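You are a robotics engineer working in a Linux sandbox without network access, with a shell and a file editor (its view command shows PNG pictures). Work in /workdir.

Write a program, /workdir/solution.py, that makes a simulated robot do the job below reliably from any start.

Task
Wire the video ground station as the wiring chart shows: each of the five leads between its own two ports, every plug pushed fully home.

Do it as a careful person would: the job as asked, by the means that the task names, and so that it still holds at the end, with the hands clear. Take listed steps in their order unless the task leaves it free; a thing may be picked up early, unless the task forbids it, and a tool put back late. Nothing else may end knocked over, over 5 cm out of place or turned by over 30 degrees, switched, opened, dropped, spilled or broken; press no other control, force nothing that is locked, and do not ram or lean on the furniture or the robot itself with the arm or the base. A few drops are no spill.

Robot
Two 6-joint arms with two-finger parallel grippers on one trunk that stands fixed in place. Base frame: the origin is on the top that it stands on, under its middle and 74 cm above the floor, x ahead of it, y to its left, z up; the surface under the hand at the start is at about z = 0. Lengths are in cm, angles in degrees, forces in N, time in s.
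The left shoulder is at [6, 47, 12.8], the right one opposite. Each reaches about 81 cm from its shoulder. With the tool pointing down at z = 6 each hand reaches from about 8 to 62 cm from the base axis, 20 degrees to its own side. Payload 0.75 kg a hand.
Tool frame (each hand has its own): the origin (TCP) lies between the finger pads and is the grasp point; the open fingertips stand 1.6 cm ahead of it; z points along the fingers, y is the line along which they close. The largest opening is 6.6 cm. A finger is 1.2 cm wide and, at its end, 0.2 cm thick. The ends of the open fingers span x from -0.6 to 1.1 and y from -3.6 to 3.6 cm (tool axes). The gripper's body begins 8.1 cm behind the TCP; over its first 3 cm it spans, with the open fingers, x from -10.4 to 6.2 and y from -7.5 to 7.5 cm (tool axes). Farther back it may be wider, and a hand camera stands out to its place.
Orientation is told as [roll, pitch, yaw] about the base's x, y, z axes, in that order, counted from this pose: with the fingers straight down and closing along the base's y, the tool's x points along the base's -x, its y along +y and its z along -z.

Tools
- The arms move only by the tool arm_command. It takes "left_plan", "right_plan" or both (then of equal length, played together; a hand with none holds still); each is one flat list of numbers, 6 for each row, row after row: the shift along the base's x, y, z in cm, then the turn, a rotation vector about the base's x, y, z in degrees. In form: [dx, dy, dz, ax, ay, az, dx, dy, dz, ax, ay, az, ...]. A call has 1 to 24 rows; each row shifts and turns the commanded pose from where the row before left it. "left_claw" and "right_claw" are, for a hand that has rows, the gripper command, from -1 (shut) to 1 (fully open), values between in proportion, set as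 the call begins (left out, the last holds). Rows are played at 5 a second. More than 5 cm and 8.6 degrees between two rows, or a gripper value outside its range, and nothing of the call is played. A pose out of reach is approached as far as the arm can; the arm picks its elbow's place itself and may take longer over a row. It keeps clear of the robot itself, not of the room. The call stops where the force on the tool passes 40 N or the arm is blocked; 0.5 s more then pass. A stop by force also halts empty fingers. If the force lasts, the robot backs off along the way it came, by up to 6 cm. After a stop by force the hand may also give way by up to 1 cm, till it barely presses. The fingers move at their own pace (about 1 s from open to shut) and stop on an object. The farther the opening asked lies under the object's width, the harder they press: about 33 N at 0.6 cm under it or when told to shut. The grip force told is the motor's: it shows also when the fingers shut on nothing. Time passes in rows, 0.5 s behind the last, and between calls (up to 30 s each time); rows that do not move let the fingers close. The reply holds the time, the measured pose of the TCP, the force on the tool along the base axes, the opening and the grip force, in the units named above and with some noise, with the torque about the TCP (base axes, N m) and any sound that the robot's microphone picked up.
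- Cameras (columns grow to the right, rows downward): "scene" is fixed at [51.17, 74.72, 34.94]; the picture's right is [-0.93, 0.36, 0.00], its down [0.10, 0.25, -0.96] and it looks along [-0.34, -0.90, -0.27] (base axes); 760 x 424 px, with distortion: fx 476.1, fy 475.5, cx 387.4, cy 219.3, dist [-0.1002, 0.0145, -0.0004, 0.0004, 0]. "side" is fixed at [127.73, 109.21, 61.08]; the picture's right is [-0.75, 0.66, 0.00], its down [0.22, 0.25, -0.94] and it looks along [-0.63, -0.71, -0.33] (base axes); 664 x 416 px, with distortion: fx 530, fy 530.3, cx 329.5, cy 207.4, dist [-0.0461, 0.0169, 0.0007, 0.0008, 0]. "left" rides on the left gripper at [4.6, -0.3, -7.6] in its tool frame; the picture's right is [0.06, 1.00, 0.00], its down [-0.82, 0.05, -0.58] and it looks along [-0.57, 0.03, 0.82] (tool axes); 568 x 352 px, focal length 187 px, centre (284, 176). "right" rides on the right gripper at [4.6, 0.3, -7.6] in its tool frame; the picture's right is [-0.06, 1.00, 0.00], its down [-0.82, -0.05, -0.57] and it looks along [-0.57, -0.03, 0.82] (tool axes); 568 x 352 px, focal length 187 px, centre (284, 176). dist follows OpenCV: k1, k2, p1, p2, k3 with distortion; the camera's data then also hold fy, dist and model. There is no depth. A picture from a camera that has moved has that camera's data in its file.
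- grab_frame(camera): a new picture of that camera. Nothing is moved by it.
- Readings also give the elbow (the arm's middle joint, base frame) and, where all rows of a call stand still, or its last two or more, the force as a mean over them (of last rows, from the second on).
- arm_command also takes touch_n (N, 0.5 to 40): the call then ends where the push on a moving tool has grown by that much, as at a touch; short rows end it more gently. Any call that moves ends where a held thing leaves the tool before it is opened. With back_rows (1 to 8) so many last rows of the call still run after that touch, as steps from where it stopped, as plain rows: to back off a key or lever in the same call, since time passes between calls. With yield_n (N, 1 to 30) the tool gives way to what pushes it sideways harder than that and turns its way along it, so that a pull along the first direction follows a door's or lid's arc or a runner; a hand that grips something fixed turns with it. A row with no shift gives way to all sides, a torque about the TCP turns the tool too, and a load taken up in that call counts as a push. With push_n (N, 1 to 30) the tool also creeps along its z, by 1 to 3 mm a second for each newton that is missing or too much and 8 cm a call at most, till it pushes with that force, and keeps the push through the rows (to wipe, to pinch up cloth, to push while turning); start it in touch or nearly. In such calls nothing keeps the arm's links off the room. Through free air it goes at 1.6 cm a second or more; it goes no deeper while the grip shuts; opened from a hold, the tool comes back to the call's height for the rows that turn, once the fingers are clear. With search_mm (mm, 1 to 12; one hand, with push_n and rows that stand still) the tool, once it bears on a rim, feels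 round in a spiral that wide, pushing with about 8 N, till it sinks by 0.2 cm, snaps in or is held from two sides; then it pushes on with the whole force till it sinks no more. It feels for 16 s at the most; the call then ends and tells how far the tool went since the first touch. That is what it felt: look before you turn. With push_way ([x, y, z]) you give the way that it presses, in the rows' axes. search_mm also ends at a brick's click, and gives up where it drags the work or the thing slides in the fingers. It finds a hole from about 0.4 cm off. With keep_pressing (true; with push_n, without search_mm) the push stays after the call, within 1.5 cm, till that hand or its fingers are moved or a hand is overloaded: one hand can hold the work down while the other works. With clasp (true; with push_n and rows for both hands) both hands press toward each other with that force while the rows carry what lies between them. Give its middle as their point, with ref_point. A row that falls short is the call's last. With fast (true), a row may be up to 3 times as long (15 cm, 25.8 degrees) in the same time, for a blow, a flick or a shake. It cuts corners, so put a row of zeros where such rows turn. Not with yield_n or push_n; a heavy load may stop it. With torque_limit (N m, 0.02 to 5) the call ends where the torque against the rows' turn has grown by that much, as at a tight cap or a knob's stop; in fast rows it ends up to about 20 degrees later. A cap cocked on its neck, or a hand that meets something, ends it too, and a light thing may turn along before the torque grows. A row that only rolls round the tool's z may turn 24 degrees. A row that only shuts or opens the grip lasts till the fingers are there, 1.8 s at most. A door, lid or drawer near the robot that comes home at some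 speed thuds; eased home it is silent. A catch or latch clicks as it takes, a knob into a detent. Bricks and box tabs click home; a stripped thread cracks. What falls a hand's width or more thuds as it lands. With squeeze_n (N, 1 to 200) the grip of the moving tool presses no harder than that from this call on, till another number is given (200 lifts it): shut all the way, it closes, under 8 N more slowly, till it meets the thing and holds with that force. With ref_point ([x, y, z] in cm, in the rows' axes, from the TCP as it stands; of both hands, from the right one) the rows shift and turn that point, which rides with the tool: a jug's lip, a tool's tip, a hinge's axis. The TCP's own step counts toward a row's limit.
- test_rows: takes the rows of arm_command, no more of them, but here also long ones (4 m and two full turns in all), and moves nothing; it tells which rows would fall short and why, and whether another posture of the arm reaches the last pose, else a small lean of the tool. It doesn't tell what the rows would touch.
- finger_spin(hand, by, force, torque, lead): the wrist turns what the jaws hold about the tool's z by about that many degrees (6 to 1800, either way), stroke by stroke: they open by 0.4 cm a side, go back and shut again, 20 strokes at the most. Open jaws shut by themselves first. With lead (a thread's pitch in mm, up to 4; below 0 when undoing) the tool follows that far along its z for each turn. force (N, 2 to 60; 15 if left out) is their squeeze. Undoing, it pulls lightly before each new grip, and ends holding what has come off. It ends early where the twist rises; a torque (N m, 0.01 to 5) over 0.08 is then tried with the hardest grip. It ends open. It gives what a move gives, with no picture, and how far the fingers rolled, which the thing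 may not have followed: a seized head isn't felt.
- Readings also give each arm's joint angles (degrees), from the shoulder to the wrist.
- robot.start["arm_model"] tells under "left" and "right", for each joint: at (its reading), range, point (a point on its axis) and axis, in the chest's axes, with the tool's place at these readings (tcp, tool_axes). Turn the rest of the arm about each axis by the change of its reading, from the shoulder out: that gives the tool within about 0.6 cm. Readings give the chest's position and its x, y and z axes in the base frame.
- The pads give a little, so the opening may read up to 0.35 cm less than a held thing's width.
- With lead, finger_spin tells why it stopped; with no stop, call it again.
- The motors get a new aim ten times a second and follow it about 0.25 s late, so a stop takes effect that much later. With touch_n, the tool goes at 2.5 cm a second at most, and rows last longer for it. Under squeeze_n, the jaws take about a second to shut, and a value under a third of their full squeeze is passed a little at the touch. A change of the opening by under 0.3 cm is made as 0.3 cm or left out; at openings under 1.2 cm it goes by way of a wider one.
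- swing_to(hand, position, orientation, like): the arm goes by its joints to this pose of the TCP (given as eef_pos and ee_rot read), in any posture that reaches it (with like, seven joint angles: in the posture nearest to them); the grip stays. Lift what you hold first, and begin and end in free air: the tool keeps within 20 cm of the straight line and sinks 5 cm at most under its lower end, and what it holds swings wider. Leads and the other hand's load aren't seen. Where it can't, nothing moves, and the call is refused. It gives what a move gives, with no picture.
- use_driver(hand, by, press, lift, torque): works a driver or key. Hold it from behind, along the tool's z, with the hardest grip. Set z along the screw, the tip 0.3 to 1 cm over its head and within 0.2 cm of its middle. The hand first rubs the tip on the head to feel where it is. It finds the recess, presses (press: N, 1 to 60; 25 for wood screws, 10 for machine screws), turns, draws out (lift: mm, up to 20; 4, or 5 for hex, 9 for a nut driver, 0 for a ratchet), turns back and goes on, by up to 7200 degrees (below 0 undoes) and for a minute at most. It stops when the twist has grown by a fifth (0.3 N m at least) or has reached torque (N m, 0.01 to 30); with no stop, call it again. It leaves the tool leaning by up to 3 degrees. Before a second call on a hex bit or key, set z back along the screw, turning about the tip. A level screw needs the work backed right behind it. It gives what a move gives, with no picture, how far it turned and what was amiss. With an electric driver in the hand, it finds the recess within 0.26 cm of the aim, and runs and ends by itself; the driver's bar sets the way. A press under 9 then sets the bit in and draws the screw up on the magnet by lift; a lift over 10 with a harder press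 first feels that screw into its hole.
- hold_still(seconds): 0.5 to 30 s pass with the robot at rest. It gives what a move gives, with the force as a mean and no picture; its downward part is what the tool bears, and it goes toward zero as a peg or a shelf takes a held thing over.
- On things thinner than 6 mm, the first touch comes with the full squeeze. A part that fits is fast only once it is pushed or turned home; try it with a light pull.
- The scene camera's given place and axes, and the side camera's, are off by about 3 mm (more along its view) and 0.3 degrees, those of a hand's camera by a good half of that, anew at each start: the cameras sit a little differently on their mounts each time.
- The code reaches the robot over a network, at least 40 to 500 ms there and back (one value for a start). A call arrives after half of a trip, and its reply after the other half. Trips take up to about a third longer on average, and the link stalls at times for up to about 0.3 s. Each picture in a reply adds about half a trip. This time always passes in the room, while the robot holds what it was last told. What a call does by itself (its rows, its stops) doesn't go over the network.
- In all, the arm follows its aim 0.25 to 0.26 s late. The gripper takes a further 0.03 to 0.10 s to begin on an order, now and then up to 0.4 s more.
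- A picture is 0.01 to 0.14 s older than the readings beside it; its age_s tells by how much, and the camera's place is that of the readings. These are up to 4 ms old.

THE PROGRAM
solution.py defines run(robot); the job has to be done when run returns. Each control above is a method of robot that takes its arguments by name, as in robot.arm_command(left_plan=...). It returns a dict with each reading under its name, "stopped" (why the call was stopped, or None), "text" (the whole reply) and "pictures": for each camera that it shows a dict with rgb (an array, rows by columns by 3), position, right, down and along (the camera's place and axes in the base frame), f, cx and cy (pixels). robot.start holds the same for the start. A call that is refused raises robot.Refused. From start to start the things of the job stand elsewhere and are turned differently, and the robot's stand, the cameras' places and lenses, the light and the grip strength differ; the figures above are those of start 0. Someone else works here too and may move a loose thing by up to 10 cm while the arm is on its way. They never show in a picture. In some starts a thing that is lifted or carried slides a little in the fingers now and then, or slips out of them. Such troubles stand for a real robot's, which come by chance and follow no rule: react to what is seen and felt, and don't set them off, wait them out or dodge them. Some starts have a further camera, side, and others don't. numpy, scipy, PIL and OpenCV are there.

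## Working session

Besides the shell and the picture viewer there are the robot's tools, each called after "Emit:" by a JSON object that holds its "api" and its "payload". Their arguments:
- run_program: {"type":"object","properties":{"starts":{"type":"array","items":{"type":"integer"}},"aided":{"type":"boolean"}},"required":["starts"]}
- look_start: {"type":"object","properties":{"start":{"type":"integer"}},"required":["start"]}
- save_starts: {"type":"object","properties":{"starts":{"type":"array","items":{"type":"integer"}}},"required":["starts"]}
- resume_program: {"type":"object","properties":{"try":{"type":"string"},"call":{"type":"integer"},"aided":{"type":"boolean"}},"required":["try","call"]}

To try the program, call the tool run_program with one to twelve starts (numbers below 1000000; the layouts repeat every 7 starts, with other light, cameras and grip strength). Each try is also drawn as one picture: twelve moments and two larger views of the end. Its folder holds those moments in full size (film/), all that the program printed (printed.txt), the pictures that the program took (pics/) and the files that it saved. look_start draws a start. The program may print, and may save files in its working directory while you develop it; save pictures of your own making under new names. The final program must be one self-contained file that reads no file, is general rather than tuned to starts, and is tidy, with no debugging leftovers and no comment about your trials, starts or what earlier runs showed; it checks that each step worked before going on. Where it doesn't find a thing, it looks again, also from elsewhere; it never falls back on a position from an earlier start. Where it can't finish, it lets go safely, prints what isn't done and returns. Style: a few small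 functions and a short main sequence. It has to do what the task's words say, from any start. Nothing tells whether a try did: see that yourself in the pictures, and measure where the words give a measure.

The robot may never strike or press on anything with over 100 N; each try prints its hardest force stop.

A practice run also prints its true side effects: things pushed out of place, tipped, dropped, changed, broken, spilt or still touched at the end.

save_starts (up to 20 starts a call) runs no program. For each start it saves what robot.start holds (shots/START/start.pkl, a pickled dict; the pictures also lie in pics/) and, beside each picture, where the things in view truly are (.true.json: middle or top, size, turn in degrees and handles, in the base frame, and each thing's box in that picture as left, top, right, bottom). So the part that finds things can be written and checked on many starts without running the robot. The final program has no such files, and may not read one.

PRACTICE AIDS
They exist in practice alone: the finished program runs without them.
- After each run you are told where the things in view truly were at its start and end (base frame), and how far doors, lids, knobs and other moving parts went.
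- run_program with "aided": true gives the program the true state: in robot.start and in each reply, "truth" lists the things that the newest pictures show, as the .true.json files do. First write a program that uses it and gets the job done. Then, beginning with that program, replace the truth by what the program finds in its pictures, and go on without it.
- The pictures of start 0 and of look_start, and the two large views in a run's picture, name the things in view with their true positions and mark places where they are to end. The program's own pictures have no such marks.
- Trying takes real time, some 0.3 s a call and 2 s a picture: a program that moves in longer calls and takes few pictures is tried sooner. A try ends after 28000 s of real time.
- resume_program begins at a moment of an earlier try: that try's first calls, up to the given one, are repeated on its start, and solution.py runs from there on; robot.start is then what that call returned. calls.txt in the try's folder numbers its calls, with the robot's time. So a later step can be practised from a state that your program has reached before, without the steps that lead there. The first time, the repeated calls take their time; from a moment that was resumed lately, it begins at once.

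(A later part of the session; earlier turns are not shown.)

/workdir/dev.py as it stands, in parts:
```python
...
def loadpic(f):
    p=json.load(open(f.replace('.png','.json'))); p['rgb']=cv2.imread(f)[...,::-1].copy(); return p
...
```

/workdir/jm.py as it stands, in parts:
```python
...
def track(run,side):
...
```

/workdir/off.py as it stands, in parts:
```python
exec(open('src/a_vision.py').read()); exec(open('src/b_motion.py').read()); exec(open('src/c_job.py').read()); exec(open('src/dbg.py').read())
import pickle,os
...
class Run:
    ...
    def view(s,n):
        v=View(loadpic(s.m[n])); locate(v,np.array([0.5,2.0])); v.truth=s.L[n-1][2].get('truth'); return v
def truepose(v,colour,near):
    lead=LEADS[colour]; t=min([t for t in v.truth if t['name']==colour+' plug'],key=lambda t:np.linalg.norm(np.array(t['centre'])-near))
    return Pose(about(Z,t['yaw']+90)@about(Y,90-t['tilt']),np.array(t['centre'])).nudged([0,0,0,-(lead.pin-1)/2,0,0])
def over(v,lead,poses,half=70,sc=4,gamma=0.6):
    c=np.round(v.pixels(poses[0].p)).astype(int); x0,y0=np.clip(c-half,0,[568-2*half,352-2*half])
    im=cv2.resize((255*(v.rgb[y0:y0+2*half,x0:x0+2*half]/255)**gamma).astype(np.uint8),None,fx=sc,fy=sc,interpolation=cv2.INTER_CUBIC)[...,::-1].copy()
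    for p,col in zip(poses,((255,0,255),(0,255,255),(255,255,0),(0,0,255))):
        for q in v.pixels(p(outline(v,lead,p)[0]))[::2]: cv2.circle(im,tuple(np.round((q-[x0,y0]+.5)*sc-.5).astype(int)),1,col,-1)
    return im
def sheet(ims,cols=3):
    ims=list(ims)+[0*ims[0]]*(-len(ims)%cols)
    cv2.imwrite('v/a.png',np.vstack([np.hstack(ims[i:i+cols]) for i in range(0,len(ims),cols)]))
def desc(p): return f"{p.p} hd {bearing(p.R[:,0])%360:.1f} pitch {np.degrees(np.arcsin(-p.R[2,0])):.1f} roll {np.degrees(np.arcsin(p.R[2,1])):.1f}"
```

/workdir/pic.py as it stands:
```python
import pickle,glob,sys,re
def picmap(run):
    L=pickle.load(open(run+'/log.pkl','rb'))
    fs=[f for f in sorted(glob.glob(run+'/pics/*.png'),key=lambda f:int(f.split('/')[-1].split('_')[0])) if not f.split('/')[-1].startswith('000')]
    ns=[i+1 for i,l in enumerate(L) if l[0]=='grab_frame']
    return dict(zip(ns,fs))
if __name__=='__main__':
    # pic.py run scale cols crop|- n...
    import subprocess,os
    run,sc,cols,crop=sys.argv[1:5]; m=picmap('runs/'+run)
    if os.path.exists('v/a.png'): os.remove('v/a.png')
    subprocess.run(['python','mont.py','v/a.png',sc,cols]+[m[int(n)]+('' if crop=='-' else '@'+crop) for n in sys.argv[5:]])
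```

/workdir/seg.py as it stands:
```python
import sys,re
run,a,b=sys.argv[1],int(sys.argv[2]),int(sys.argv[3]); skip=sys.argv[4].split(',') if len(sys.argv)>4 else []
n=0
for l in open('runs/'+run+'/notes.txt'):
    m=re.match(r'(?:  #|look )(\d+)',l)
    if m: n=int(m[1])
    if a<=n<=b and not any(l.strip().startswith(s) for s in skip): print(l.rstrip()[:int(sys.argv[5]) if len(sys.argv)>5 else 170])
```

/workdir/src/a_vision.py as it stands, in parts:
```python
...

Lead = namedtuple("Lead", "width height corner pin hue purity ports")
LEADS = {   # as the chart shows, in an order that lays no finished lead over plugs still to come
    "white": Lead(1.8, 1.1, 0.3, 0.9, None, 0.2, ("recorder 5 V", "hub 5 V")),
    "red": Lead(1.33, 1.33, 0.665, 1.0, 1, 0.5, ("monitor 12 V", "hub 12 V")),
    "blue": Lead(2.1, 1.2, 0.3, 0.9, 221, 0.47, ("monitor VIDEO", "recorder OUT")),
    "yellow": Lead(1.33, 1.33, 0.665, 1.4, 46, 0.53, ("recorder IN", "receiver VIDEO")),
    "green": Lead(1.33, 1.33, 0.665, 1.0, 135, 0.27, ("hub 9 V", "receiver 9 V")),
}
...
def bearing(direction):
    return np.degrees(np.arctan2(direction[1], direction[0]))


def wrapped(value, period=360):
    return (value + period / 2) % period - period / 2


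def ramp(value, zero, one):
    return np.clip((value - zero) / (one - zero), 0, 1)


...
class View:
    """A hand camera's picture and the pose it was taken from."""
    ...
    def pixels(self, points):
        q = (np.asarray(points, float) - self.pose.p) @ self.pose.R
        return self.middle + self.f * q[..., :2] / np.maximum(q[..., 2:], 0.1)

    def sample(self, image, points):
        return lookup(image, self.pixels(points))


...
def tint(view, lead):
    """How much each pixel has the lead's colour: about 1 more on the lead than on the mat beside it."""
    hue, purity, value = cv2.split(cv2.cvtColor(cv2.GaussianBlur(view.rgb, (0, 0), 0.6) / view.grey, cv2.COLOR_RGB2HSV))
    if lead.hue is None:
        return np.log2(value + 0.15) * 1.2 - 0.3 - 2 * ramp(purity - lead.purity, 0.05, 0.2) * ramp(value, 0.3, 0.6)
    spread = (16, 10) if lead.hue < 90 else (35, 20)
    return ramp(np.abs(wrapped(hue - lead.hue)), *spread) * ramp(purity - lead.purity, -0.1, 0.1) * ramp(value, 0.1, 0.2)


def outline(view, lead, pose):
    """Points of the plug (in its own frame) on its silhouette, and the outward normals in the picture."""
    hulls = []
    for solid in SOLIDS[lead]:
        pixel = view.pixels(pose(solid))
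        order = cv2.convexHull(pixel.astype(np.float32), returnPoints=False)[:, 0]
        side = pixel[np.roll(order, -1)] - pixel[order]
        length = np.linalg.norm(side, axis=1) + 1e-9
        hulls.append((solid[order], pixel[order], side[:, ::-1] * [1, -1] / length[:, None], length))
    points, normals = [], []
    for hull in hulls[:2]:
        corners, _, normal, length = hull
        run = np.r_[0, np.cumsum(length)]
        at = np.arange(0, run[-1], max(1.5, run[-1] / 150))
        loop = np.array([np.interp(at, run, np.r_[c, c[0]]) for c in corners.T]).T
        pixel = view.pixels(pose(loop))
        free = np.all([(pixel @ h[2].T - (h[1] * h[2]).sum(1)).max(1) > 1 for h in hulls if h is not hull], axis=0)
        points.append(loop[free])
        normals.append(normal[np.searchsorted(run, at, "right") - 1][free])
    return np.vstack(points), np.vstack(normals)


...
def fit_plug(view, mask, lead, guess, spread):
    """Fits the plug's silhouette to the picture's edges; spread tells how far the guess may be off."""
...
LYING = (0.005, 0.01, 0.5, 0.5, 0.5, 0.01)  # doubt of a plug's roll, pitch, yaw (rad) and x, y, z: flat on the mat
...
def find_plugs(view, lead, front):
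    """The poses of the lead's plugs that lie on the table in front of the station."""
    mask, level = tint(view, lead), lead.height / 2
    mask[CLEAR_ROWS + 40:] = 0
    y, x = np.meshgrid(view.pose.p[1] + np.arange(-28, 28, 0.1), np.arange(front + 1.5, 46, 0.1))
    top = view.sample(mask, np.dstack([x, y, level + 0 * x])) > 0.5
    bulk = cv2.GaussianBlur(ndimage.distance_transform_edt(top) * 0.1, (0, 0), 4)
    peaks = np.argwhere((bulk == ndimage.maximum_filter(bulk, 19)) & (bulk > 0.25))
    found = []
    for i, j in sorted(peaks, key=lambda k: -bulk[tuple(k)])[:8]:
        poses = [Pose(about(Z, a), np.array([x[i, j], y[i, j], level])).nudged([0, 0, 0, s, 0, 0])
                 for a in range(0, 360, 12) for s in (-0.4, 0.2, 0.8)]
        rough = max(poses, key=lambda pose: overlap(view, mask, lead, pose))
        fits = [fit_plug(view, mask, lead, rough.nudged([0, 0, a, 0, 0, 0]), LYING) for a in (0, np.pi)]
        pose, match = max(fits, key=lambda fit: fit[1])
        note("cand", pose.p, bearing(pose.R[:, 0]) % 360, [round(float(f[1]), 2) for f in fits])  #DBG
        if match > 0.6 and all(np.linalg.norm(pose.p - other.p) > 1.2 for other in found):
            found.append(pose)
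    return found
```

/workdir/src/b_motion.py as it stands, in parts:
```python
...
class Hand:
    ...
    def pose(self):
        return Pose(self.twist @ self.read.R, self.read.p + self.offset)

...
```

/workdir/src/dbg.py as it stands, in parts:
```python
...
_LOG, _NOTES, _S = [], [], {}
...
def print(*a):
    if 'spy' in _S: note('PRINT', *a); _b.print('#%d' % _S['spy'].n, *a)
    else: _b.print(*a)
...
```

```bash
cd /workdir && python seg.py 007_start1 890 912 'lean,#,cand,test' | grep look; cat > t15.py <<'E'
exec(open('off.py').read())
import sys
ims=[]
for run,n,col in (('007_start3',1010,'red'),('007_start3',1006,'red'),('007_start1',910,'yellow'),('007_start4',2195,'white')):
    R=Run(run); n=min(R.m,key=lambda k:abs(k-n)); v=R.view(n); lead=LEADS[col]
    t=truepose(v,col,v.pose([0,0,15])); m=tint(v,lead)
    p,q=fit_plug(v,m,lead,t,LYING); print(n,desc(t),desc(p),q)
    ims.append(over(v,lead,[p],45,4))
    w=View(loadpic(R.m[n])); w.pose=v.pose; w.rgb=np.dstack([m.clip(0,1)*255]*3); ims.append(over(w,lead,[p],45,4,1))
sheet(ims,4)
E
rm v/a.png; python t15.py
```

```text
look 892 (781, 1916) tcp [29.98 38.23 11.99] twist [ 0.62 -3.03 -0.51] off [ 0.52  0.71 -0.61]
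look 895 (1390, 2165) tcp [ 28.17 -26.32  11.88] twist [ 1.93  3.27 -4.12] off [-0.47  0.95  0.46]
look 898 (650, 2108) tcp [36.78 37.85 12.12] twist [ 0.31 -2.69 -0.32] off [ 0.5   0.73 -0.78]
look 901 (1150, 1803) tcp [ 20.53 -37.5   12.77] twist [ 2.57  2.62 -4.  ] off [-0.53  1.32  0.3 ]
look 903 (1068, 1982) tcp [ 36.05 -26.79  11.68] twist [ 2.21  2.92 -3.9 ] off [-0.37  0.93  0.46]
look 905 (1006, 1523) tcp [ 29.31 -37.44  11.81] twist [ 2.58  2.35 -4.25] off [-0.39  1.22  0.3 ]
look 907 (859, 1467) tcp [ 35.54 -38.05  12.09] twist [ 2.81  2.14 -4.13] off [-0.38  1.14  0.27]
look 911 (1289, 1922) tcp [19.21 15.13  7.07] twist [-0.84 -2.92 -0.38] off [ 0.35  0.25 -0.63]
1010 [ 21.1 -16.9   0.7] hd 58.0 pitch -0.0 roll 0.0 [ 21.08 -16.95   0.7 ] hd 57.1 pitch 0.0 roll -0.0 0.50036293
1006 [ 21.1 -16.9   0.7] hd 58.0 pitch -0.0 roll 0.0 [ 21.07 -16.94   0.7 ] hd 56.7 pitch 0.0 roll 0.0 0.6474069
911 [18.76 14.28  0.6 ] hd 143.0 pitch -0.0 roll 0.0 [18.74 14.23  0.6 ] hd 142.8 pitch -0.1 roll -0.0 0.5371916
2196 [21.75 -0.01  0.5 ] hd 190.0 pitch -0.0 roll 0.0 [21.7  -0.03  0.5 ] hd 190.6 pitch -0.2 roll 0.0 0.91028386
```

View /workdir/v/a.png

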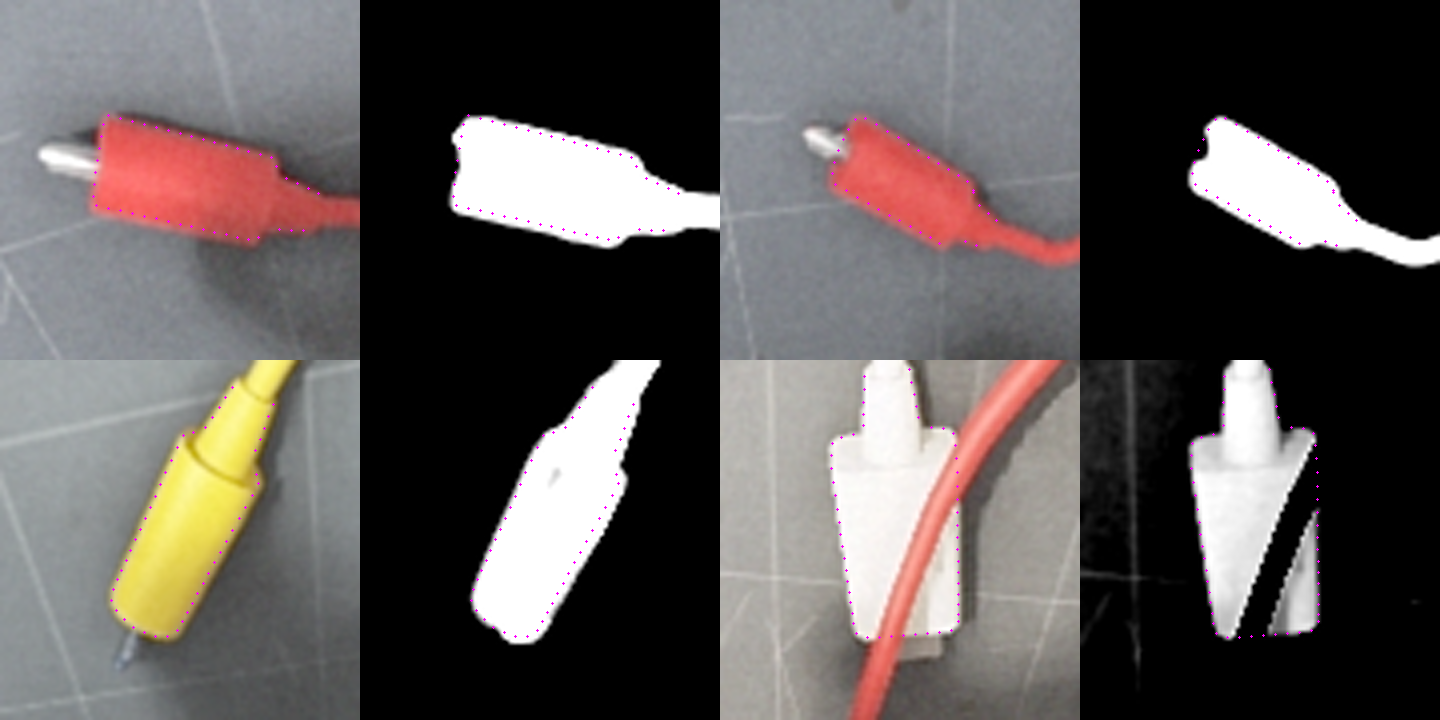

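```bash
cd /workdir && cat > jm3.py <<'E'
exec(open('jm.py').read().split("if __name__")[0])
for run in ('007_start1','007_start4','007_start3'):
  for side in ('left','right'):
    M,O=track(run,side); seq=[]; res={}
    def isstroke(o): r=o['rows']; return 7<=len(r)<=11 and r[0,0]>0.2 and r[-2,0]<-0.2 and not r[-1].any()
    for a,b in zip(O,O[1:]):
        if isstroke(a) and isstroke(b) and not b['stop']:
            d=b['lag']-a['lag']; tipoff=b['now'].R@[-0.6,0,2.6]; tipoff=np.array([-2.8,0,-1.2])
            t=d[:3]+np.cross(np.radians(d[3:]),tipoff); res.setdefault(int(round(b['now'].p[1]/4))*4,[]).append(np.r_[t,d[3:],b['e']-a['e']])
    for k in sorted(res): a=np.array(res[k]); print(run,side,k,len(a),'rms',np.sqrt((a**2).mean(0)))
E
python jm3.py
```

```text
007_start1 left -4 34 rms [0.1  0.12 0.25 0.3  0.13 0.18 0.12 0.22 0.42 0.11 0.26 0.22]
007_start1 left 4 47 rms [0.09 0.1  0.17 0.22 0.18 0.21 0.12 0.18 0.31 0.15 0.24 0.18]
007_start1 left 8 4 rms [0.04 0.11 0.13 0.3  0.21 0.17 0.14 0.15 0.12 0.07 0.13 0.21]
007_start1 left 12 1 rms [0.1  0.05 0.02 0.13 0.02 0.18 0.14 0.02 0.   0.07 0.09 0.11]
007_start1 left 24 2 rms [0.05 0.05 0.02 0.12 0.05 0.2  0.14 0.04 0.02 0.04 0.02 0.34]
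007_start1 right -24 3 rms [0.09 0.02 0.07 0.1  0.07 0.09 0.15 0.09 0.09 0.09 0.17 0.24]
007_start1 right -20 1 rms [0.05 0.14 0.05 0.06 0.32 0.11 0.03 0.24 0.32 0.25 0.3  0.08]
007_start1 right -12 3 rms [0.05 0.02 0.05 0.08 0.05 0.06 0.08 0.08 0.02 0.06 0.07 0.09]
007_start1 right -8 10 rms [0.07 0.08 0.16 0.15 0.14 0.22 0.12 0.19 0.27 0.13 0.3  0.17]
007_start1 right -4 24 rms [1.29 0.13 0.2  0.43 0.72 2.   1.39 0.24 0.36 0.34 0.86 0.55]
007_start1 right 0 8 rms [0.08 0.15 0.26 0.23 0.14 0.11 0.13 0.13 0.43 0.13 0.33 0.28]
007_start4 left -4 120 rms [0.18 0.08 0.26 0.28 0.21 0.22 0.18 0.31 0.37 0.15 0.27 0.18]
007_start4 left 8 8 rms [0.08 0.05 0.11 0.16 0.15 0.08 0.1  0.14 0.09 0.1  0.13 0.13]
007_start4 left 12 1 rms [0.13 0.26 0.18 0.29 0.27 0.17 0.1  0.03 0.61 0.13 0.16 0.09]
007_start4 left 16 4 rms [0.07 0.09 0.07 0.12 0.11 0.08 0.11 0.16 0.19 0.09 0.05 0.15]
007_start4 left 24 5 rms [0.04 0.03 0.06 0.18 0.15 0.16 0.15 0.17 0.21 0.18 0.27 0.22]
007_start4 right -20 2 rms [0.03 0.06 0.05 0.02 0.21 0.17 0.1  0.14 0.16 0.21 0.08 0.09]
007_start4 right -12 2 rms [0.1  0.03 0.12 0.1  0.37 0.07 0.01 0.28 0.06 0.31 0.02 0.11]
007_start4 right 0 2 rms [0.1  0.08 0.17 0.39 0.12 0.22 0.13 0.17 0.39 0.16 0.3  0.34]
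007_start3 left 8 6 rms [0.13 0.08 0.1  0.19 0.18 0.18 0.15 0.15 0.35 0.18 0.31 0.21]
007_start3 left 24 4 rms [0.08 0.04 0.05 0.09 0.12 0.12 0.15 0.11 0.14 0.15 0.18 0.21]
007_start3 right -24 25 rms [0.08 0.07 0.07 0.13 0.14 0.15 0.19 0.17 0.16 0.14 0.2  0.25]
007_start3 right -20 76 rms [0.09 0.09 0.09 1.28 0.36 0.27  nan  nan  nan  nan  nan  nan]
007_start3 right -12 37 rms [0.11 0.08 0.11 0.22 0.15 0.16 0.18 0.17 0.21 0.14 0.26 0.3 ]
007_start3 right -8 5 rms [0.12 0.04 0.12 0.2  0.12 0.2  0.15 0.15 0.23 0.09 0.24 0.22]
007_start3 right 0 34 rms [0.17 0.16 0.23 0.33 0.21 0.38 0.19 0.25 0.4  0.22 0.35 0.34]
```

```bash
cd /workdir && cat > jm4.py <<'E'
exec(open('jm.py').read().split("if __name__")[0])
M,O=track('007_start1','left')
for o in O:
    if 683<o['n']<705 or 103<o['n']<118: print(o['n'],len(o['rows']),'qc',(o['q']+o['e']),'q',o['q'],'e',o['e'],'p',o['now'].p)
E
python jm4.py
```

```text
104 8 qc [  62.67   29.34   87.     28.91   82.13 -127.78] q [  62.5   31.2   86.7   28.5   82.5 -127.7] e [ 0.17 -1.86  0.3   0.41 -0.37 -0.08] p [16.68  6.    4.72]
105 9 qc [  63.13   27.84   87.23   29.12   81.94 -127.38] q [  62.8   29.6   87.1   28.8   82.3 -127.5] e [ 0.33 -1.76  0.13  0.32 -0.36  0.12] p [16.41  5.83  5.8 ]
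107 9 qc [  62.96   27.75   87.48   29.08   81.9  -127.54] q [  62.8   29.5   87.5   28.8   82.  -127.6] e [ 0.16 -1.75 -0.02  0.28 -0.1   0.06] p [16.38  5.87  5.68]
108 9 qc [  63.03   27.82   87.07   29.05   82.19 -127.22] q [  62.9   29.4   87.4   28.6   82.1 -127.5] e [ 0.13 -1.58 -0.33  0.45  0.09  0.28] p [16.36  5.88  5.76]
109 9 qc [  63.08   28.03   86.74   29.28   82.43 -126.96] q [  63.    29.4   86.8   28.8   82.3 -127. ] e [ 0.08 -1.37 -0.06  0.48  0.13  0.04] p [16.43  5.62  6.04]
110 8 qc [  63.     28.25   87.01   29.25   82.46 -127.25] q [  62.8   29.4   87.2   28.8   82.4 -127.3] e [ 0.2  -1.15 -0.19  0.45  0.06  0.05] p [16.42  5.86  5.94]
111 8 qc [  63.06   28.48   86.81   29.24   82.37 -127.2 ] q [  62.8   29.7   86.7   28.8   82.5 -127.4] e [ 0.26 -1.22  0.11  0.44 -0.13  0.2 ] p [16.45  5.72  5.88]
112 8 qc [  63.15   28.36   87.2    29.26   82.23 -127.11] q [  62.9   29.7   87.3   28.9   82.2 -127.5] e [ 0.25 -1.34 -0.1   0.36  0.03  0.39] p [16.32  5.83  5.64]
113 9 qc [  63.19   28.29   86.97   29.18   82.32 -126.82] q [  62.8   29.8   86.8   28.8   82.6 -127.4] e [ 0.39 -1.51  0.17  0.38 -0.28  0.58] p [16.49  5.79  5.81]
114 2 qc [  63.49   27.88   87.47   29.2    81.89 -126.55] q [  63.1   29.7   87.3   28.8   82.2 -126.7] e [ 0.39 -1.82  0.17  0.4  -0.31  0.15] p [16.17  5.84  5.6 ]
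115 2 qc [  63.86   27.41   87.9    29.38   81.41 -126.9 ] q [  63.4   29.1   88.    28.8   81.4 -127. ] e [ 0.46 -1.69 -0.1   0.58  0.01  0.1 ] p [15.96  5.88  5.7 ]
116 2 qc [  64.11   27.39   87.84   29.59   81.67 -126.8 ] q [  63.4   29.    88.1   28.8   81.4 -127. ] e [ 0.71 -1.61 -0.26  0.79  0.27  0.2 ] p [15.91  5.89  5.71]
117 2 qc [  64.43   27.4    87.93   29.88   81.77 -126.62] q [  63.4   29.    88.3   28.9   81.4 -126.8] e [ 1.03 -1.6  -0.37  0.98  0.37  0.18] p [15.88  5.92  5.7 ]
684 16 qc [  64.33   48.57   54.38   28.8    93.48 -117.98] q [  64.4   49.3   52.2   29.1   94.4 -117.3] e [-0.07 -0.73  2.18 -0.3  -0.92 -0.68] p [19.31 -3.25  5.15]
686 7 qc [  66.58   45.3    59.31   28.68   91.16 -117.77] q [  66.5   47.6   57.5   28.7   91.9 -117.3] e [ 0.08 -2.3   1.81 -0.02 -0.74 -0.47] p [17.07 -2.6   4.05]
687 9 qc [  66.87   43.81   58.79   29.02   91.4  -117.6 ] q [  66.9   46.3   56.4   28.9   92.3 -116.9] e [-0.03 -2.49  2.39  0.12 -0.9  -0.7 ] p [16.91 -3.18  5.77]
688 7 qc [  66.74   43.56   59.61   29.11   91.12 -117.83] q [  66.8   46.    57.5   28.9   91.9 -117.3] e [-0.06 -2.44  2.11  0.21 -0.78 -0.53] p [16.86 -2.94  5.6 ]
689 8 qc [  66.77   43.49   59.36   29.32   91.15 -117.61] q [  66.7   45.9   56.9   29.    92.4 -117.1] e [ 0.07 -2.41  2.46  0.32 -1.25 -0.51] p [17.03 -2.95  5.89]
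690 7 qc [  66.81   43.63   59.61   29.41   90.78 -117.56] q [  67.    45.9   57.2   29.2   91.8 -116.7] e [-0.19 -2.27  2.41  0.21 -1.02 -0.86] p [16.66 -3.14  5.79]
691 8 qc [  66.62   43.71   59.71   29.27   90.98 -117.91] q [  66.7   45.8   58.1   29.1   91.5 -117.3] e [-0.08 -2.09  1.61  0.17 -0.52 -0.61] p [16.92 -2.86  5.47]
692 7 qc [  66.67   43.94   58.7    29.2    91.61 -117.65] q [  66.6   45.8   56.1   29.2   92.6 -117. ] e [ 0.07 -1.86  2.6  -0.   -0.99 -0.65] p [17.09 -3.25  6.39]
693 7 qc [  66.87   44.14   59.81   29.04   91.09 -117.74] q [  67.    46.2   57.3   29.    92.  -117.1] e [-0.13 -2.06  2.51  0.04 -0.91 -0.64] p [16.71 -3.01  5.46]
695 9 qc [  66.5    43.51   60.14   28.59   90.62 -117.31] q [  66.4   46.    57.8   28.6   91.7 -116.9] e [ 0.1  -2.49  2.34 -0.01 -1.08 -0.41] p [17.28 -2.74  5.3 ]
696 8 qc [  66.93   43.41   59.39   28.56   90.86 -116.88] q [  66.8   45.8   57.1   28.6   91.9 -116.5] e [ 0.13 -2.39  2.29 -0.04 -1.04 -0.38] p [17.06 -3.04  5.83]
697 2 qc [  67.27   43.16   59.91   28.59   90.49 -116.78] q [  67.1   45.6   57.6   28.6   91.5 -116.4] e [ 0.17 -2.44  2.31 -0.01 -1.01 -0.38] p [16.81 -3.05  5.77]
698 2 qc [  67.5    42.89   60.29   28.69   90.22 -116.61] q [  67.4   45.2   58.3   28.6   91.  -116.3] e [ 0.1  -2.31  1.99  0.09 -0.78 -0.31] p [16.46 -3.02  5.71]
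699 2 qc [  67.74   42.66   60.79   28.94   89.99 -116.51] q [  67.4   45.1   58.5   28.6   90.9 -116.1] e [ 0.34 -2.44  2.29  0.34 -0.91 -0.41] p [16.46 -3.    5.73]
700 2 qc [  67.98   42.51   61.16   29.14   89.86 -116.64] q [  67.4   45.    58.7   28.6   90.8 -115.9] e [ 0.58 -2.49  2.46  0.54 -0.94 -0.74] p [16.45 -2.99  5.74]
701 2 qc [  68.2    42.49   61.29   29.3    89.83 -116.95] q [  67.4   44.8   59.    28.6   90.6 -116.1] e [ 0.8  -2.31  2.29  0.7  -0.77 -0.85] p [16.39 -2.96  5.78]
702 2 qc [  68.45   42.47   61.35   29.5    89.89 -117.08] q [  67.4   44.7   59.1   28.6   90.6 -116.2] e [ 1.05 -2.23  2.25  0.9  -0.71 -0.88] p [16.37 -2.95  5.79]
703 2 qc [  68.74   42.57   61.29   29.62   89.91 -117.06] q [  67.4   44.7   59.1   28.6   90.6 -116.2] e [ 1.34 -2.13  2.19  1.02 -0.69 -0.86] p [16.35 -2.93  5.81]
704 2 qc [  69.05   42.66   61.28   29.74   89.95 -117.01] q [  67.4   44.7   59.2   28.6   90.6 -116.2] e [ 1.65 -2.04  2.08  1.14 -0.65 -0.81] p [16.35 -2.92  5.81]
```

```bash
cd /workdir && python - <<'E'
s=open('src/a_vision.py').read()
old=s[s.index("    spread = (16, 10) if"):s.index("def outline(")]
new='''    spread = (16, 10) if lead.hue < 90 else (35, 20)
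    like = ramp(np.abs(wrapped(hue - lead.hue)), *spread) * ramp(purity - lead.purity, -0.1, 0.1) * ramp(value, 0.1, 0.2)
    chroma = like * purity * value
    return like * ramp(chroma / (ndimage.maximum_filter(chroma, 5) + 1e-3), 0.25, 0.6)


'''
open('src/a_vision.py','w').write(s.replace(old,new))
E
cat > t16.py <<'E'
# find_plugs against truth, over search and close views
exec(open('off.py').read())
import sys,time,re
runs=sys.argv[2:]; every=int(sys.argv[1]); good=[];bad=[];miss=0
for run in runs:
    R=Run(run); lines=open(R.d+'/notes.txt').read().split('\n')
    ns=[int(a.split()[1]) for a,b in zip(lines,lines[1:]) if a.startswith('look') and b.startswith('cand')][::every]
    for n in ns:
        t0=time.time(); v=R.view(n); t1=time.time()
        for col,lead in LEADS.items():
            T=[t for t in v.truth if t['name']==col+' plug']
            _NOTES.clear(); found=find_plugs(v,lead,12.5)
            C=[(np.array(re.findall(r'\[([^\]]*)\]',l)[0].split(),float),float(l.split(']')[1].split()[0]),eval(l[l.rindex('['):])) for l in _NOTES if l.startswith('cand')]
            used=set()
            for t in T:
                p=truepose(v,col,np.array(t['centre'])); px=v.pixels(p.p); d=np.linalg.norm(p.p-v.pose.p)
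                k=[i for i,c in enumerate(C) if np.linalg.norm(c[0][:2]-p.p[:2])<1]; used|=set(k)
                if p.p[2]>2 or not(25<px[0]<543 and 20<px[1]<150) or d>24: continue
                if not k: print(run,n,col,'MISSED',desc(p),px,round(d)); continue
                c=max((C[i] for i in k),key=lambda c:max(c[2])); e=wrapped(c[1]-bearing(p.R[:,0]))
                good.append((max(c[2]),max(c[2])-min(c[2]),d))
                if max(c[2])<0.65 or abs(e)>6: print(run,n,col,'weak',c,desc(p),round(d))
            for i,c in enumerate(C):
                if i not in used:
                    bad.append(max(c[2]))
                    if max(c[2])>0.55: print(run,n,col,'FALSE',c,round(np.linalg.norm(c[0]-v.pose.p)))
    print('times',t1-t0,(time.time()-t1)/5)
print(len(good),np.quantile(good,[.02,.1,.5],axis=0).T,len(bad),np.quantile(bad,[.5,.9,.98,1]))
E
(time python t16.py 14 007_start1 007_start4) > /tmp/a.txt 2>&1 & python t16.py 30 007_start0 007_start3 | cut -c1-170; wait; cat /tmp/a.txt | cut -c1-170
```

```text
007_start0 29 yellow MISSED [20.3   9.41  0.6 ] hd 182.0 pitch -0.0 roll 0.0 [190.54  45.91] 22
times 0.21703362464904785 0.053085613250732425
007_start3 1022 white weak (array([21.7 , -4.28,  0.55]), 14.13, [0.86, 0.89]) [21.75 -4.21  0.5 ] hd 193.0 pitch -0.0 roll 0.0 21
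007_start3 2977 white MISSED [20.85  1.01  0.5 ] hd 164.0 pitch -0.0 roll 0.0 [284.98  71.53] 19
007_start3 2977 red MISSED [24.1  2.8  0.7] hd 131.0 pitch 2.0 roll 0.0 [263.61  23.55] 18
times 0.2102489471435547 0.0643681526184082
22 [[ 0.77  0.8   0.95]
 [ 0.04  0.09  0.15]
 [17.11 18.13 21.56]] 13 [0.31 0.48 0.5  0.5 ]
times 0.21683001518249512 0.023854160308837892
007_start4 29 yellow MISSED [23.09 12.77  0.6 ] hd 202.0 pitch -0.0 roll 0.0 [108.5   62.62] 21
007_start4 380 yellow MISSED [25.39  6.97  0.6 ] hd 202.0 pitch -0.0 roll 0.0 [187.34  20.04] 19
007_start4 380 yellow MISSED [23.09 12.77  0.6 ] hd 202.0 pitch -0.0 roll 0.0 [130.88  59.9 ] 22
007_start4 1108 yellow MISSED [22.67 11.99  0.6 ] hd 148.0 pitch -0.0 roll 0.0 [131.36  41.78] 22
007_start4 2196 white weak (array([22.11,  0.24,  0.55]), 24.82, [0.33, 0.23]) [21.75 -0.01  0.5 ] hd 190.0 pitch -0.0 roll 0.0 13
007_start4 2295 white weak (array([22.05,  0.53,  0.55]), 23.85, [0.35, 0.24]) [21.65  0.29  0.5 ] hd 187.0 pitch -0.0 roll 0.0 16
times 0.2310924530029297 0.05251636505126953
26 [[ 0.34  0.74  0.94]
 [ 0.04  0.1   0.16]
 [13.39 14.34 18.66]] 13 [0.26 0.47 0.49 0.49]

real	0m9.128s
user	0m8.354s
sys	0m0.515s
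```

```bash
cd /workdir && python - <<'E'
s=open('src/a_vision.py').read()
s=s.replace('"width height corner pin hue purity ports"','"width height corner pin hues purity ports"')
s=s.replace('1.0, 1, 0.5, (','1.0, (-9, 11), 0.5, (').replace('0.9, 221, 0.47, (','0.9, (203, 240), 0.47, (').replace('1.4, 46, 0.53, (','1.4, (36, 63), 0.53, (').replace('1.0, 135, 0.27, (','1.0, (110, 160), 0.27, (')
s=s.replace("if lead.hue is None:","if lead.hues is None:")
s=s.replace('''    spread = (16, 10) if lead.hue < 90 else (35, 20)
    like = ramp(np.abs(wrapped(hue - lead.hue)), *spread) * ramp(purity - lead.purity, -0.1, 0.1) * ramp(value, 0.1, 0.2)
''','''    beyond = np.abs(wrapped(hue - sum(lead.hues) / 2)) - (lead.hues[1] - lead.hues[0]) / 2
    like = ramp(beyond, 6, 0) * ramp(purity - lead.purity, -0.1, 0.1) * ramp(value, 0.1, 0.2)
''')
s=s.replace('''    top = view.sample(mask, np.dstack([x, y, level + 0 * x])) > 0.5
    bulk = cv2.GaussianBlur(ndimage.distance_transform_edt(top) * 0.1, (0, 0), 4)
''','''    top = view.sample(mask, np.dstack([x, y, level + 0 * x])) > 0.5
    top = ndimage.binary_closing(ndimage.binary_opening(top), iterations=4)     # bridges a cord that lies across
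    bulk = cv2.GaussianBlur(ndimage.distance_transform_edt(top) * 0.1, (0, 0), 4)
''')
open('src/a_vision.py','w').write(s)
E
(time python t16.py 2 007_start1 007_start4) > /tmp/a.txt 2>&1 & python t16.py 5 007_start0 007_start3 | cut -c1-170 | tail -40; wait; cat /tmp/a.txt | cut -c1-170 | tail -40
```

```text
007_start0 29 yellow MISSED [20.3   9.41  0.6 ] hd 182.0 pitch -0.0 roll 0.0 [190.54  45.91] 22
007_start0 447 yellow weak (array([20.33,  9.36,  0.67]), 358.39, [0.68, 0.68]) [20.3   9.41  0.6 ] hd 182.0 pitch -0.0 roll 0.0 17
007_start0 447 yellow weak (array([20.1 , 15.59,  0.67]), 179.0, [0.42, 0.63]) [20.2  15.61  0.6 ] hd 182.0 pitch -0.0 roll 0.0 21
007_start0 1303 white MISSED [15.15  5.4   0.5 ] hd 181.0 pitch -0.0 roll 0.0 [294.03  37.7 ] 17
007_start0 3342 white weak (array([18.42,  3.87,  0.55]), 165.96, [0.64, 0.54]) [18.85  3.31  0.5 ] hd 167.0 pitch -0.0 roll 0.0 15
007_start0 4344 white MISSED [17.75 -5.71  0.5 ] hd 192.0 pitch -0.0 roll 0.0 [402.32  61.71] 20
times 0.21769499778747559 0.0810481071472168
007_start3 1010 white weak (array([23.17, -6.79,  0.55]), 170.08, [0.43, 0.25]) [23.35 -7.1   0.5 ] hd 184.0 pitch -0.0 roll 0.0 17
007_start3 1010 white weak (array([21.67, -4.19,  0.55]), 11.65, [0.8, 0.57]) [21.75 -4.21  0.5 ] hd 193.0 pitch -0.0 roll 0.0 20
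007_start3 1022 white weak (array([21.7 , -4.28,  0.55]), 14.13, [0.86, 0.89]) [21.75 -4.21  0.5 ] hd 193.0 pitch -0.0 roll 0.0 21
007_start3 1611 red weak (array([ 20.79, -16.92,   0.67]), 239.75, [0.71, 0.71]) [ 20.9 -16.7   0.7] hd 60.0 pitch -0.0 roll 0.0 24
007_start3 1611 yellow weak (array([21.75, 13.74,  0.67]), 164.56, [0.62, 0.45]) [21.79 13.75  0.6 ] hd 166.0 pitch -0.0 roll 0.0 19
007_start3 1756 white weak (array([21.74, -5.3 ,  0.55]), 147.75, [0.32, 0.24]) [21.75 -5.02  0.5 ] hd 198.0 pitch -0.0 roll 0.0 20
007_start3 1861 white weak (array([21.81, -5.65,  0.55]), 351.8, [0.48, 0.4]) [21.65 -5.32  0.5 ] hd 199.0 pitch -0.0 roll 0.0 17
007_start3 1861 red weak (array([ 20.73, -16.79,   0.67]), 242.23, [0.75, 0.73]) [ 20.8 -16.5   0.7] hd 63.0 pitch -0.0 roll 0.0 24
007_start3 2149 white weak (array([22.51, -5.99,  0.55]), 274.02, [0.43, 0.27]) [23.15 -6.41  0.5 ] hd 186.0 pitch -0.0 roll 0.0 19
007_start3 2149 white weak (array([21.62, -4.89,  0.55]), 357.27, [0.49, 0.34]) [21.55 -4.71  0.5 ] hd 195.0 pitch -0.0 roll 0.0 19
007_start3 2526 white MISSED [16.55 -7.49  0.5 ] hd 172.0 pitch -0.0 roll 0.0 [213.35 148.31] 20
007_start3 2815 white MISSED [21.05  0.81  0.5 ] hd 165.0 pitch -0.0 roll 0.0 [350.25 141.64] 16
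007_start3 2914 white MISSED [16.55 -7.49  0.5 ] hd 172.0 pitch -0.0 roll 0.0 [363.86 144.84] 21
007_start3 2914 white MISSED [20.85  0.81  0.5 ] hd 165.0 pitch -0.0 roll 0.0 [288.23  94.32] 16
007_start3 2977 white weak (array([20.79,  0.99,  0.55]), 163.61, [0.42, 0.53]) [20.85  1.01  0.5 ] hd 164.0 pitch -0.0 roll 0.0 19
007_start3 3008 white MISSED [16.55 -7.49  0.5 ] hd 172.0 pitch -0.0 roll 0.0 [350.64 137.64] 20
007_start3 3008 white weak (array([20.24,  1.8 ,  0.55]), 81.33, [0.24, 0.18]) [20.85  1.01  0.5 ] hd 164.0 pitch -0.0 roll 0.0 15
007_start3 3042 white FALSE (array([18.1 , -7.36,  0.55]), 188.18, [0.61, 0.7]) 26
007_start3 3042 yellow FALSE (array([22.13,  1.69,  0.66]), 184.19, [0.74, 0.61]) 28
times 0.21577954292297363 0.0629727840423584
129 [[ 0.43  0.67  0.92]
 [ 0.02  0.08  0.16]
 [13.97 15.07 19.35]] 96 [0.18 0.47 0.56 0.74]
times 0.22376084327697754 0.08029460906982422
007_start4 29 yellow MISSED [23.09 12.77  0.6 ] hd 202.0 pitch -0.0 roll 0.0 [108.5   62.62] 21
007_start4 80 yellow MISSED [25.39  6.97  0.6 ] hd 202.0 pitch -0.0 roll 0.0 [187.97  25.85] 19
007_start4 80 yellow MISSED [23.09 12.77  0.6 ] hd 202.0 pitch -0.0 roll 0.0 [132.03  65.57] 22
007_start4 133 yellow MISSED [25.39  6.97  0.6 ] hd 202.0 pitch -0.0 roll 0.0 [188.13  22.33] 19
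007_start4 133 yellow MISSED [23.09 12.77  0.6 ] hd 202.0 pitch -0.0 roll 0.0 [131.18  62.36] 22
007_start4 184 yellow MISSED [25.39  6.97  0.6 ] hd 202.0 pitch -0.0 roll 0.0 [188.57  24.67] 19
007_start4 184 yellow MISSED [23.09 12.77  0.6 ] hd 202.0 pitch -0.0 roll 0.0 [132.56  63.4 ] 22
007_start4 235 yellow MISSED [25.39  6.97  0.6 ] hd 202.0 pitch -0.0 roll 0.0 [187.05  23.17] 19
007_start4 235 yellow MISSED [23.09 12.77  0.6 ] hd 202.0 pitch -0.0 roll 0.0 [130.19  63.07] 22
007_start4 277 yellow MISSED [23.09 12.77  0.6 ] hd 202.0 pitch -0.0 roll 0.0 [129.47  59.74] 22
007_start4 328 yellow MISSED [25.39  6.97  0.6 ] hd 202.0 pitch -0.0 roll 0.0 [188.22  21.97] 19
007_start4 328 yellow MISSED [23.09 12.77  0.6 ] hd 202.0 pitch -0.0 roll 0.0 [131.93  61.06] 22
007_start4 380 yellow MISSED [25.39  6.97  0.6 ] hd 202.0 pitch -0.0 roll 0.0 [187.34  20.04] 19
007_start4 380 yellow MISSED [23.09 12.77  0.6 ] hd 202.0 pitch -0.0 roll 0.0 [130.88  59.9 ] 22
007_start4 915 yellow MISSED [23.09 12.77  0.6 ] hd 202.0 pitch -0.0 roll 0.0 [109.46  33.26] 22
007_start4 921 white MISSED [21.55  0.09  0.5 ] hd 190.0 pitch -0.0 roll 0.0 [337.85 143.62] 19
007_start4 1108 yellow MISSED [22.67 11.99  0.6 ] hd 148.0 pitch -0.0 roll 0.0 [131.36  41.78] 22
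007_start4 1113 yellow weak (array([21.2 , -1.52,  0.66]), 177.17, [0.54, 0.34]) [21.5  -1.1   0.83] hd 181.0 pitch 9.0 roll 0.0 19
007_start4 1658 white weak (array([21.56,  1.11,  0.55]), 346.13, [0.44, 0.3]) [21.45  0.79  0.5 ] hd 190.0 pitch -0.0 roll 0.0 16
007_start4 1702 white weak (array([21.62,  1.09,  0.55]), 348.24, [0.48, 0.31]) [21.45  0.79  0.5 ] hd 190.0 pitch -0.0 roll 0.0 17
007_start4 2196 white weak (array([21.75,  0.18,  0.55]), 22.72, [0.39, 0.36]) [21.75 -0.01  0.5 ] hd 190.0 pitch -0.0 roll 0.0 13
times 0.23810291290283203 0.06539955139160156
164 [[ 0.58  0.82  0.94]
 [ 0.01  0.1   0.17]
 [13.38 14.33 19.11]] 103 [0.18 0.38 0.44 0.5 ]

real	0m50.190s
user	0m47.755s
sys	0m1.903s
```

```bash
cd /workdir && cat > t17.py <<'E'
exec(open('off.py').read())
import sys
ims=[]
for a in sys.argv[1:]:
    run,n,col,x,y=a.split(','); R=Run('007_start'+run if len(run)==1 else run); v=R.view(int(n)); lead=LEADS[col]
    t=truepose(v,col,np.array([float(x),float(y),.5])); m=tint(v,lead)
    p,q=fit_plug(v,m,lead,t,LYING); px=v.pixels(t.p).astype(int)
    print(n,desc(t),desc(p),q,v.grey,v.rgb[px[1],px[0]],cv2.cvtColor(v.rgb/v.grey,cv2.COLOR_RGB2HSV)[px[1],px[0]])
    ims.append(over(v,lead,[p],40,3,1))
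    w=View(loadpic(R.m[int(n)])); w.pose=v.pose; w.rgb=np.dstack([m.clip(0,1)*255]*3); ims.append(over(w,lead,[p],40,3,1))
sheet(ims,6)
E
rm v/a.png; python t17.py 0,29,yellow,20,9 4,80,yellow,25,7 0,1303,white,15,5 0,4344,white,17,-5 3,1010,white,23,-7 3,1861,white,21,-5 3,2914,white,21,1 4,1658,white,21,1 4,2196,white,21,0
```

```text
29 [20.3   9.41  0.6 ] hd 182.0 pitch -0.0 roll 0.0 [20.3   9.41  0.6 ] hd 182.0 pitch -0.0 roll 0.0 0.0 [120.52 123.88 122.92] [134. 138. 137.] [192.57   0.     1.11]
80 [25.39  6.97  0.6 ] hd 202.0 pitch -0.0 roll 0.0 [25.38  6.95  0.6 ] hd 202.2 pitch 0.0 roll -0.0 0.31540933 [155.64 151.64 144.44] [255. 255. 150.] [64.03  0.38  1.68]
1303 [15.15  5.4   0.5 ] hd 181.0 pitch -0.0 roll 0.0 [14.98  5.73  0.5 ] hd 174.4 pitch -0.0 roll 0.0 0.27717075 [108.28 111.48 110.8 ] [114. 117. 115.] [46.69  0.01  1.05]
4344 [17.75 -5.71  0.5 ] hd 192.0 pitch -0.0 roll 0.0 [17.55 -5.22  0.5 ] hd 183.0 pitch -0.0 roll 0.0 0.2575012 [125.6  129.04 128.12] [84. 86. 86.] [269.21   0.01   0.67]
1010 [23.35 -7.1   0.5 ] hd 184.0 pitch -0.0 roll 0.0 [23.32 -7.1   0.5 ] hd 182.8 pitch 0.1 roll -0.1 0.8790771 [100.76 104.2  110.88] [255. 255. 254.] [39.11  0.09  2.53]
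1861 [21.65 -5.32  0.5 ] hd 199.0 pitch -0.0 roll 0.0 [21.59 -5.35  0.5 ] hd 199.7 pitch -0.1 roll -0.0 0.7778771 [103.32 110.72 122.6 ] [242. 242. 243.] [33.92  0.15  2.34]
2914 [20.85  0.81  0.5 ] hd 165.0 pitch -0.0 roll 0.0 [20.8   0.69  0.5 ] hd 165.1 pitch -0.1 roll -0.0 0.6318707 [104.8  112.76 124.44] [247. 226.  47.] [49.31  0.84  2.36]
1658 [21.45  0.79  0.5 ] hd 190.0 pitch -0.0 roll 0.0 [21.42  0.77  0.5 ] hd 190.0 pitch -0.1 roll -0.0 0.8123798 [130.4  130.24 125.04] [238. 242. 238.] [214.73   0.04   1.9 ]
2196 [21.75 -0.01  0.5 ] hd 190.0 pitch -0.0 roll 0.0 [21.7  -0.03  0.5 ] hd 190.6 pitch -0.2 roll 0.0 0.91028386 [134.88 131.44 125.  ] [236. 232. 228.] [227.6    0.04   1.82]
```

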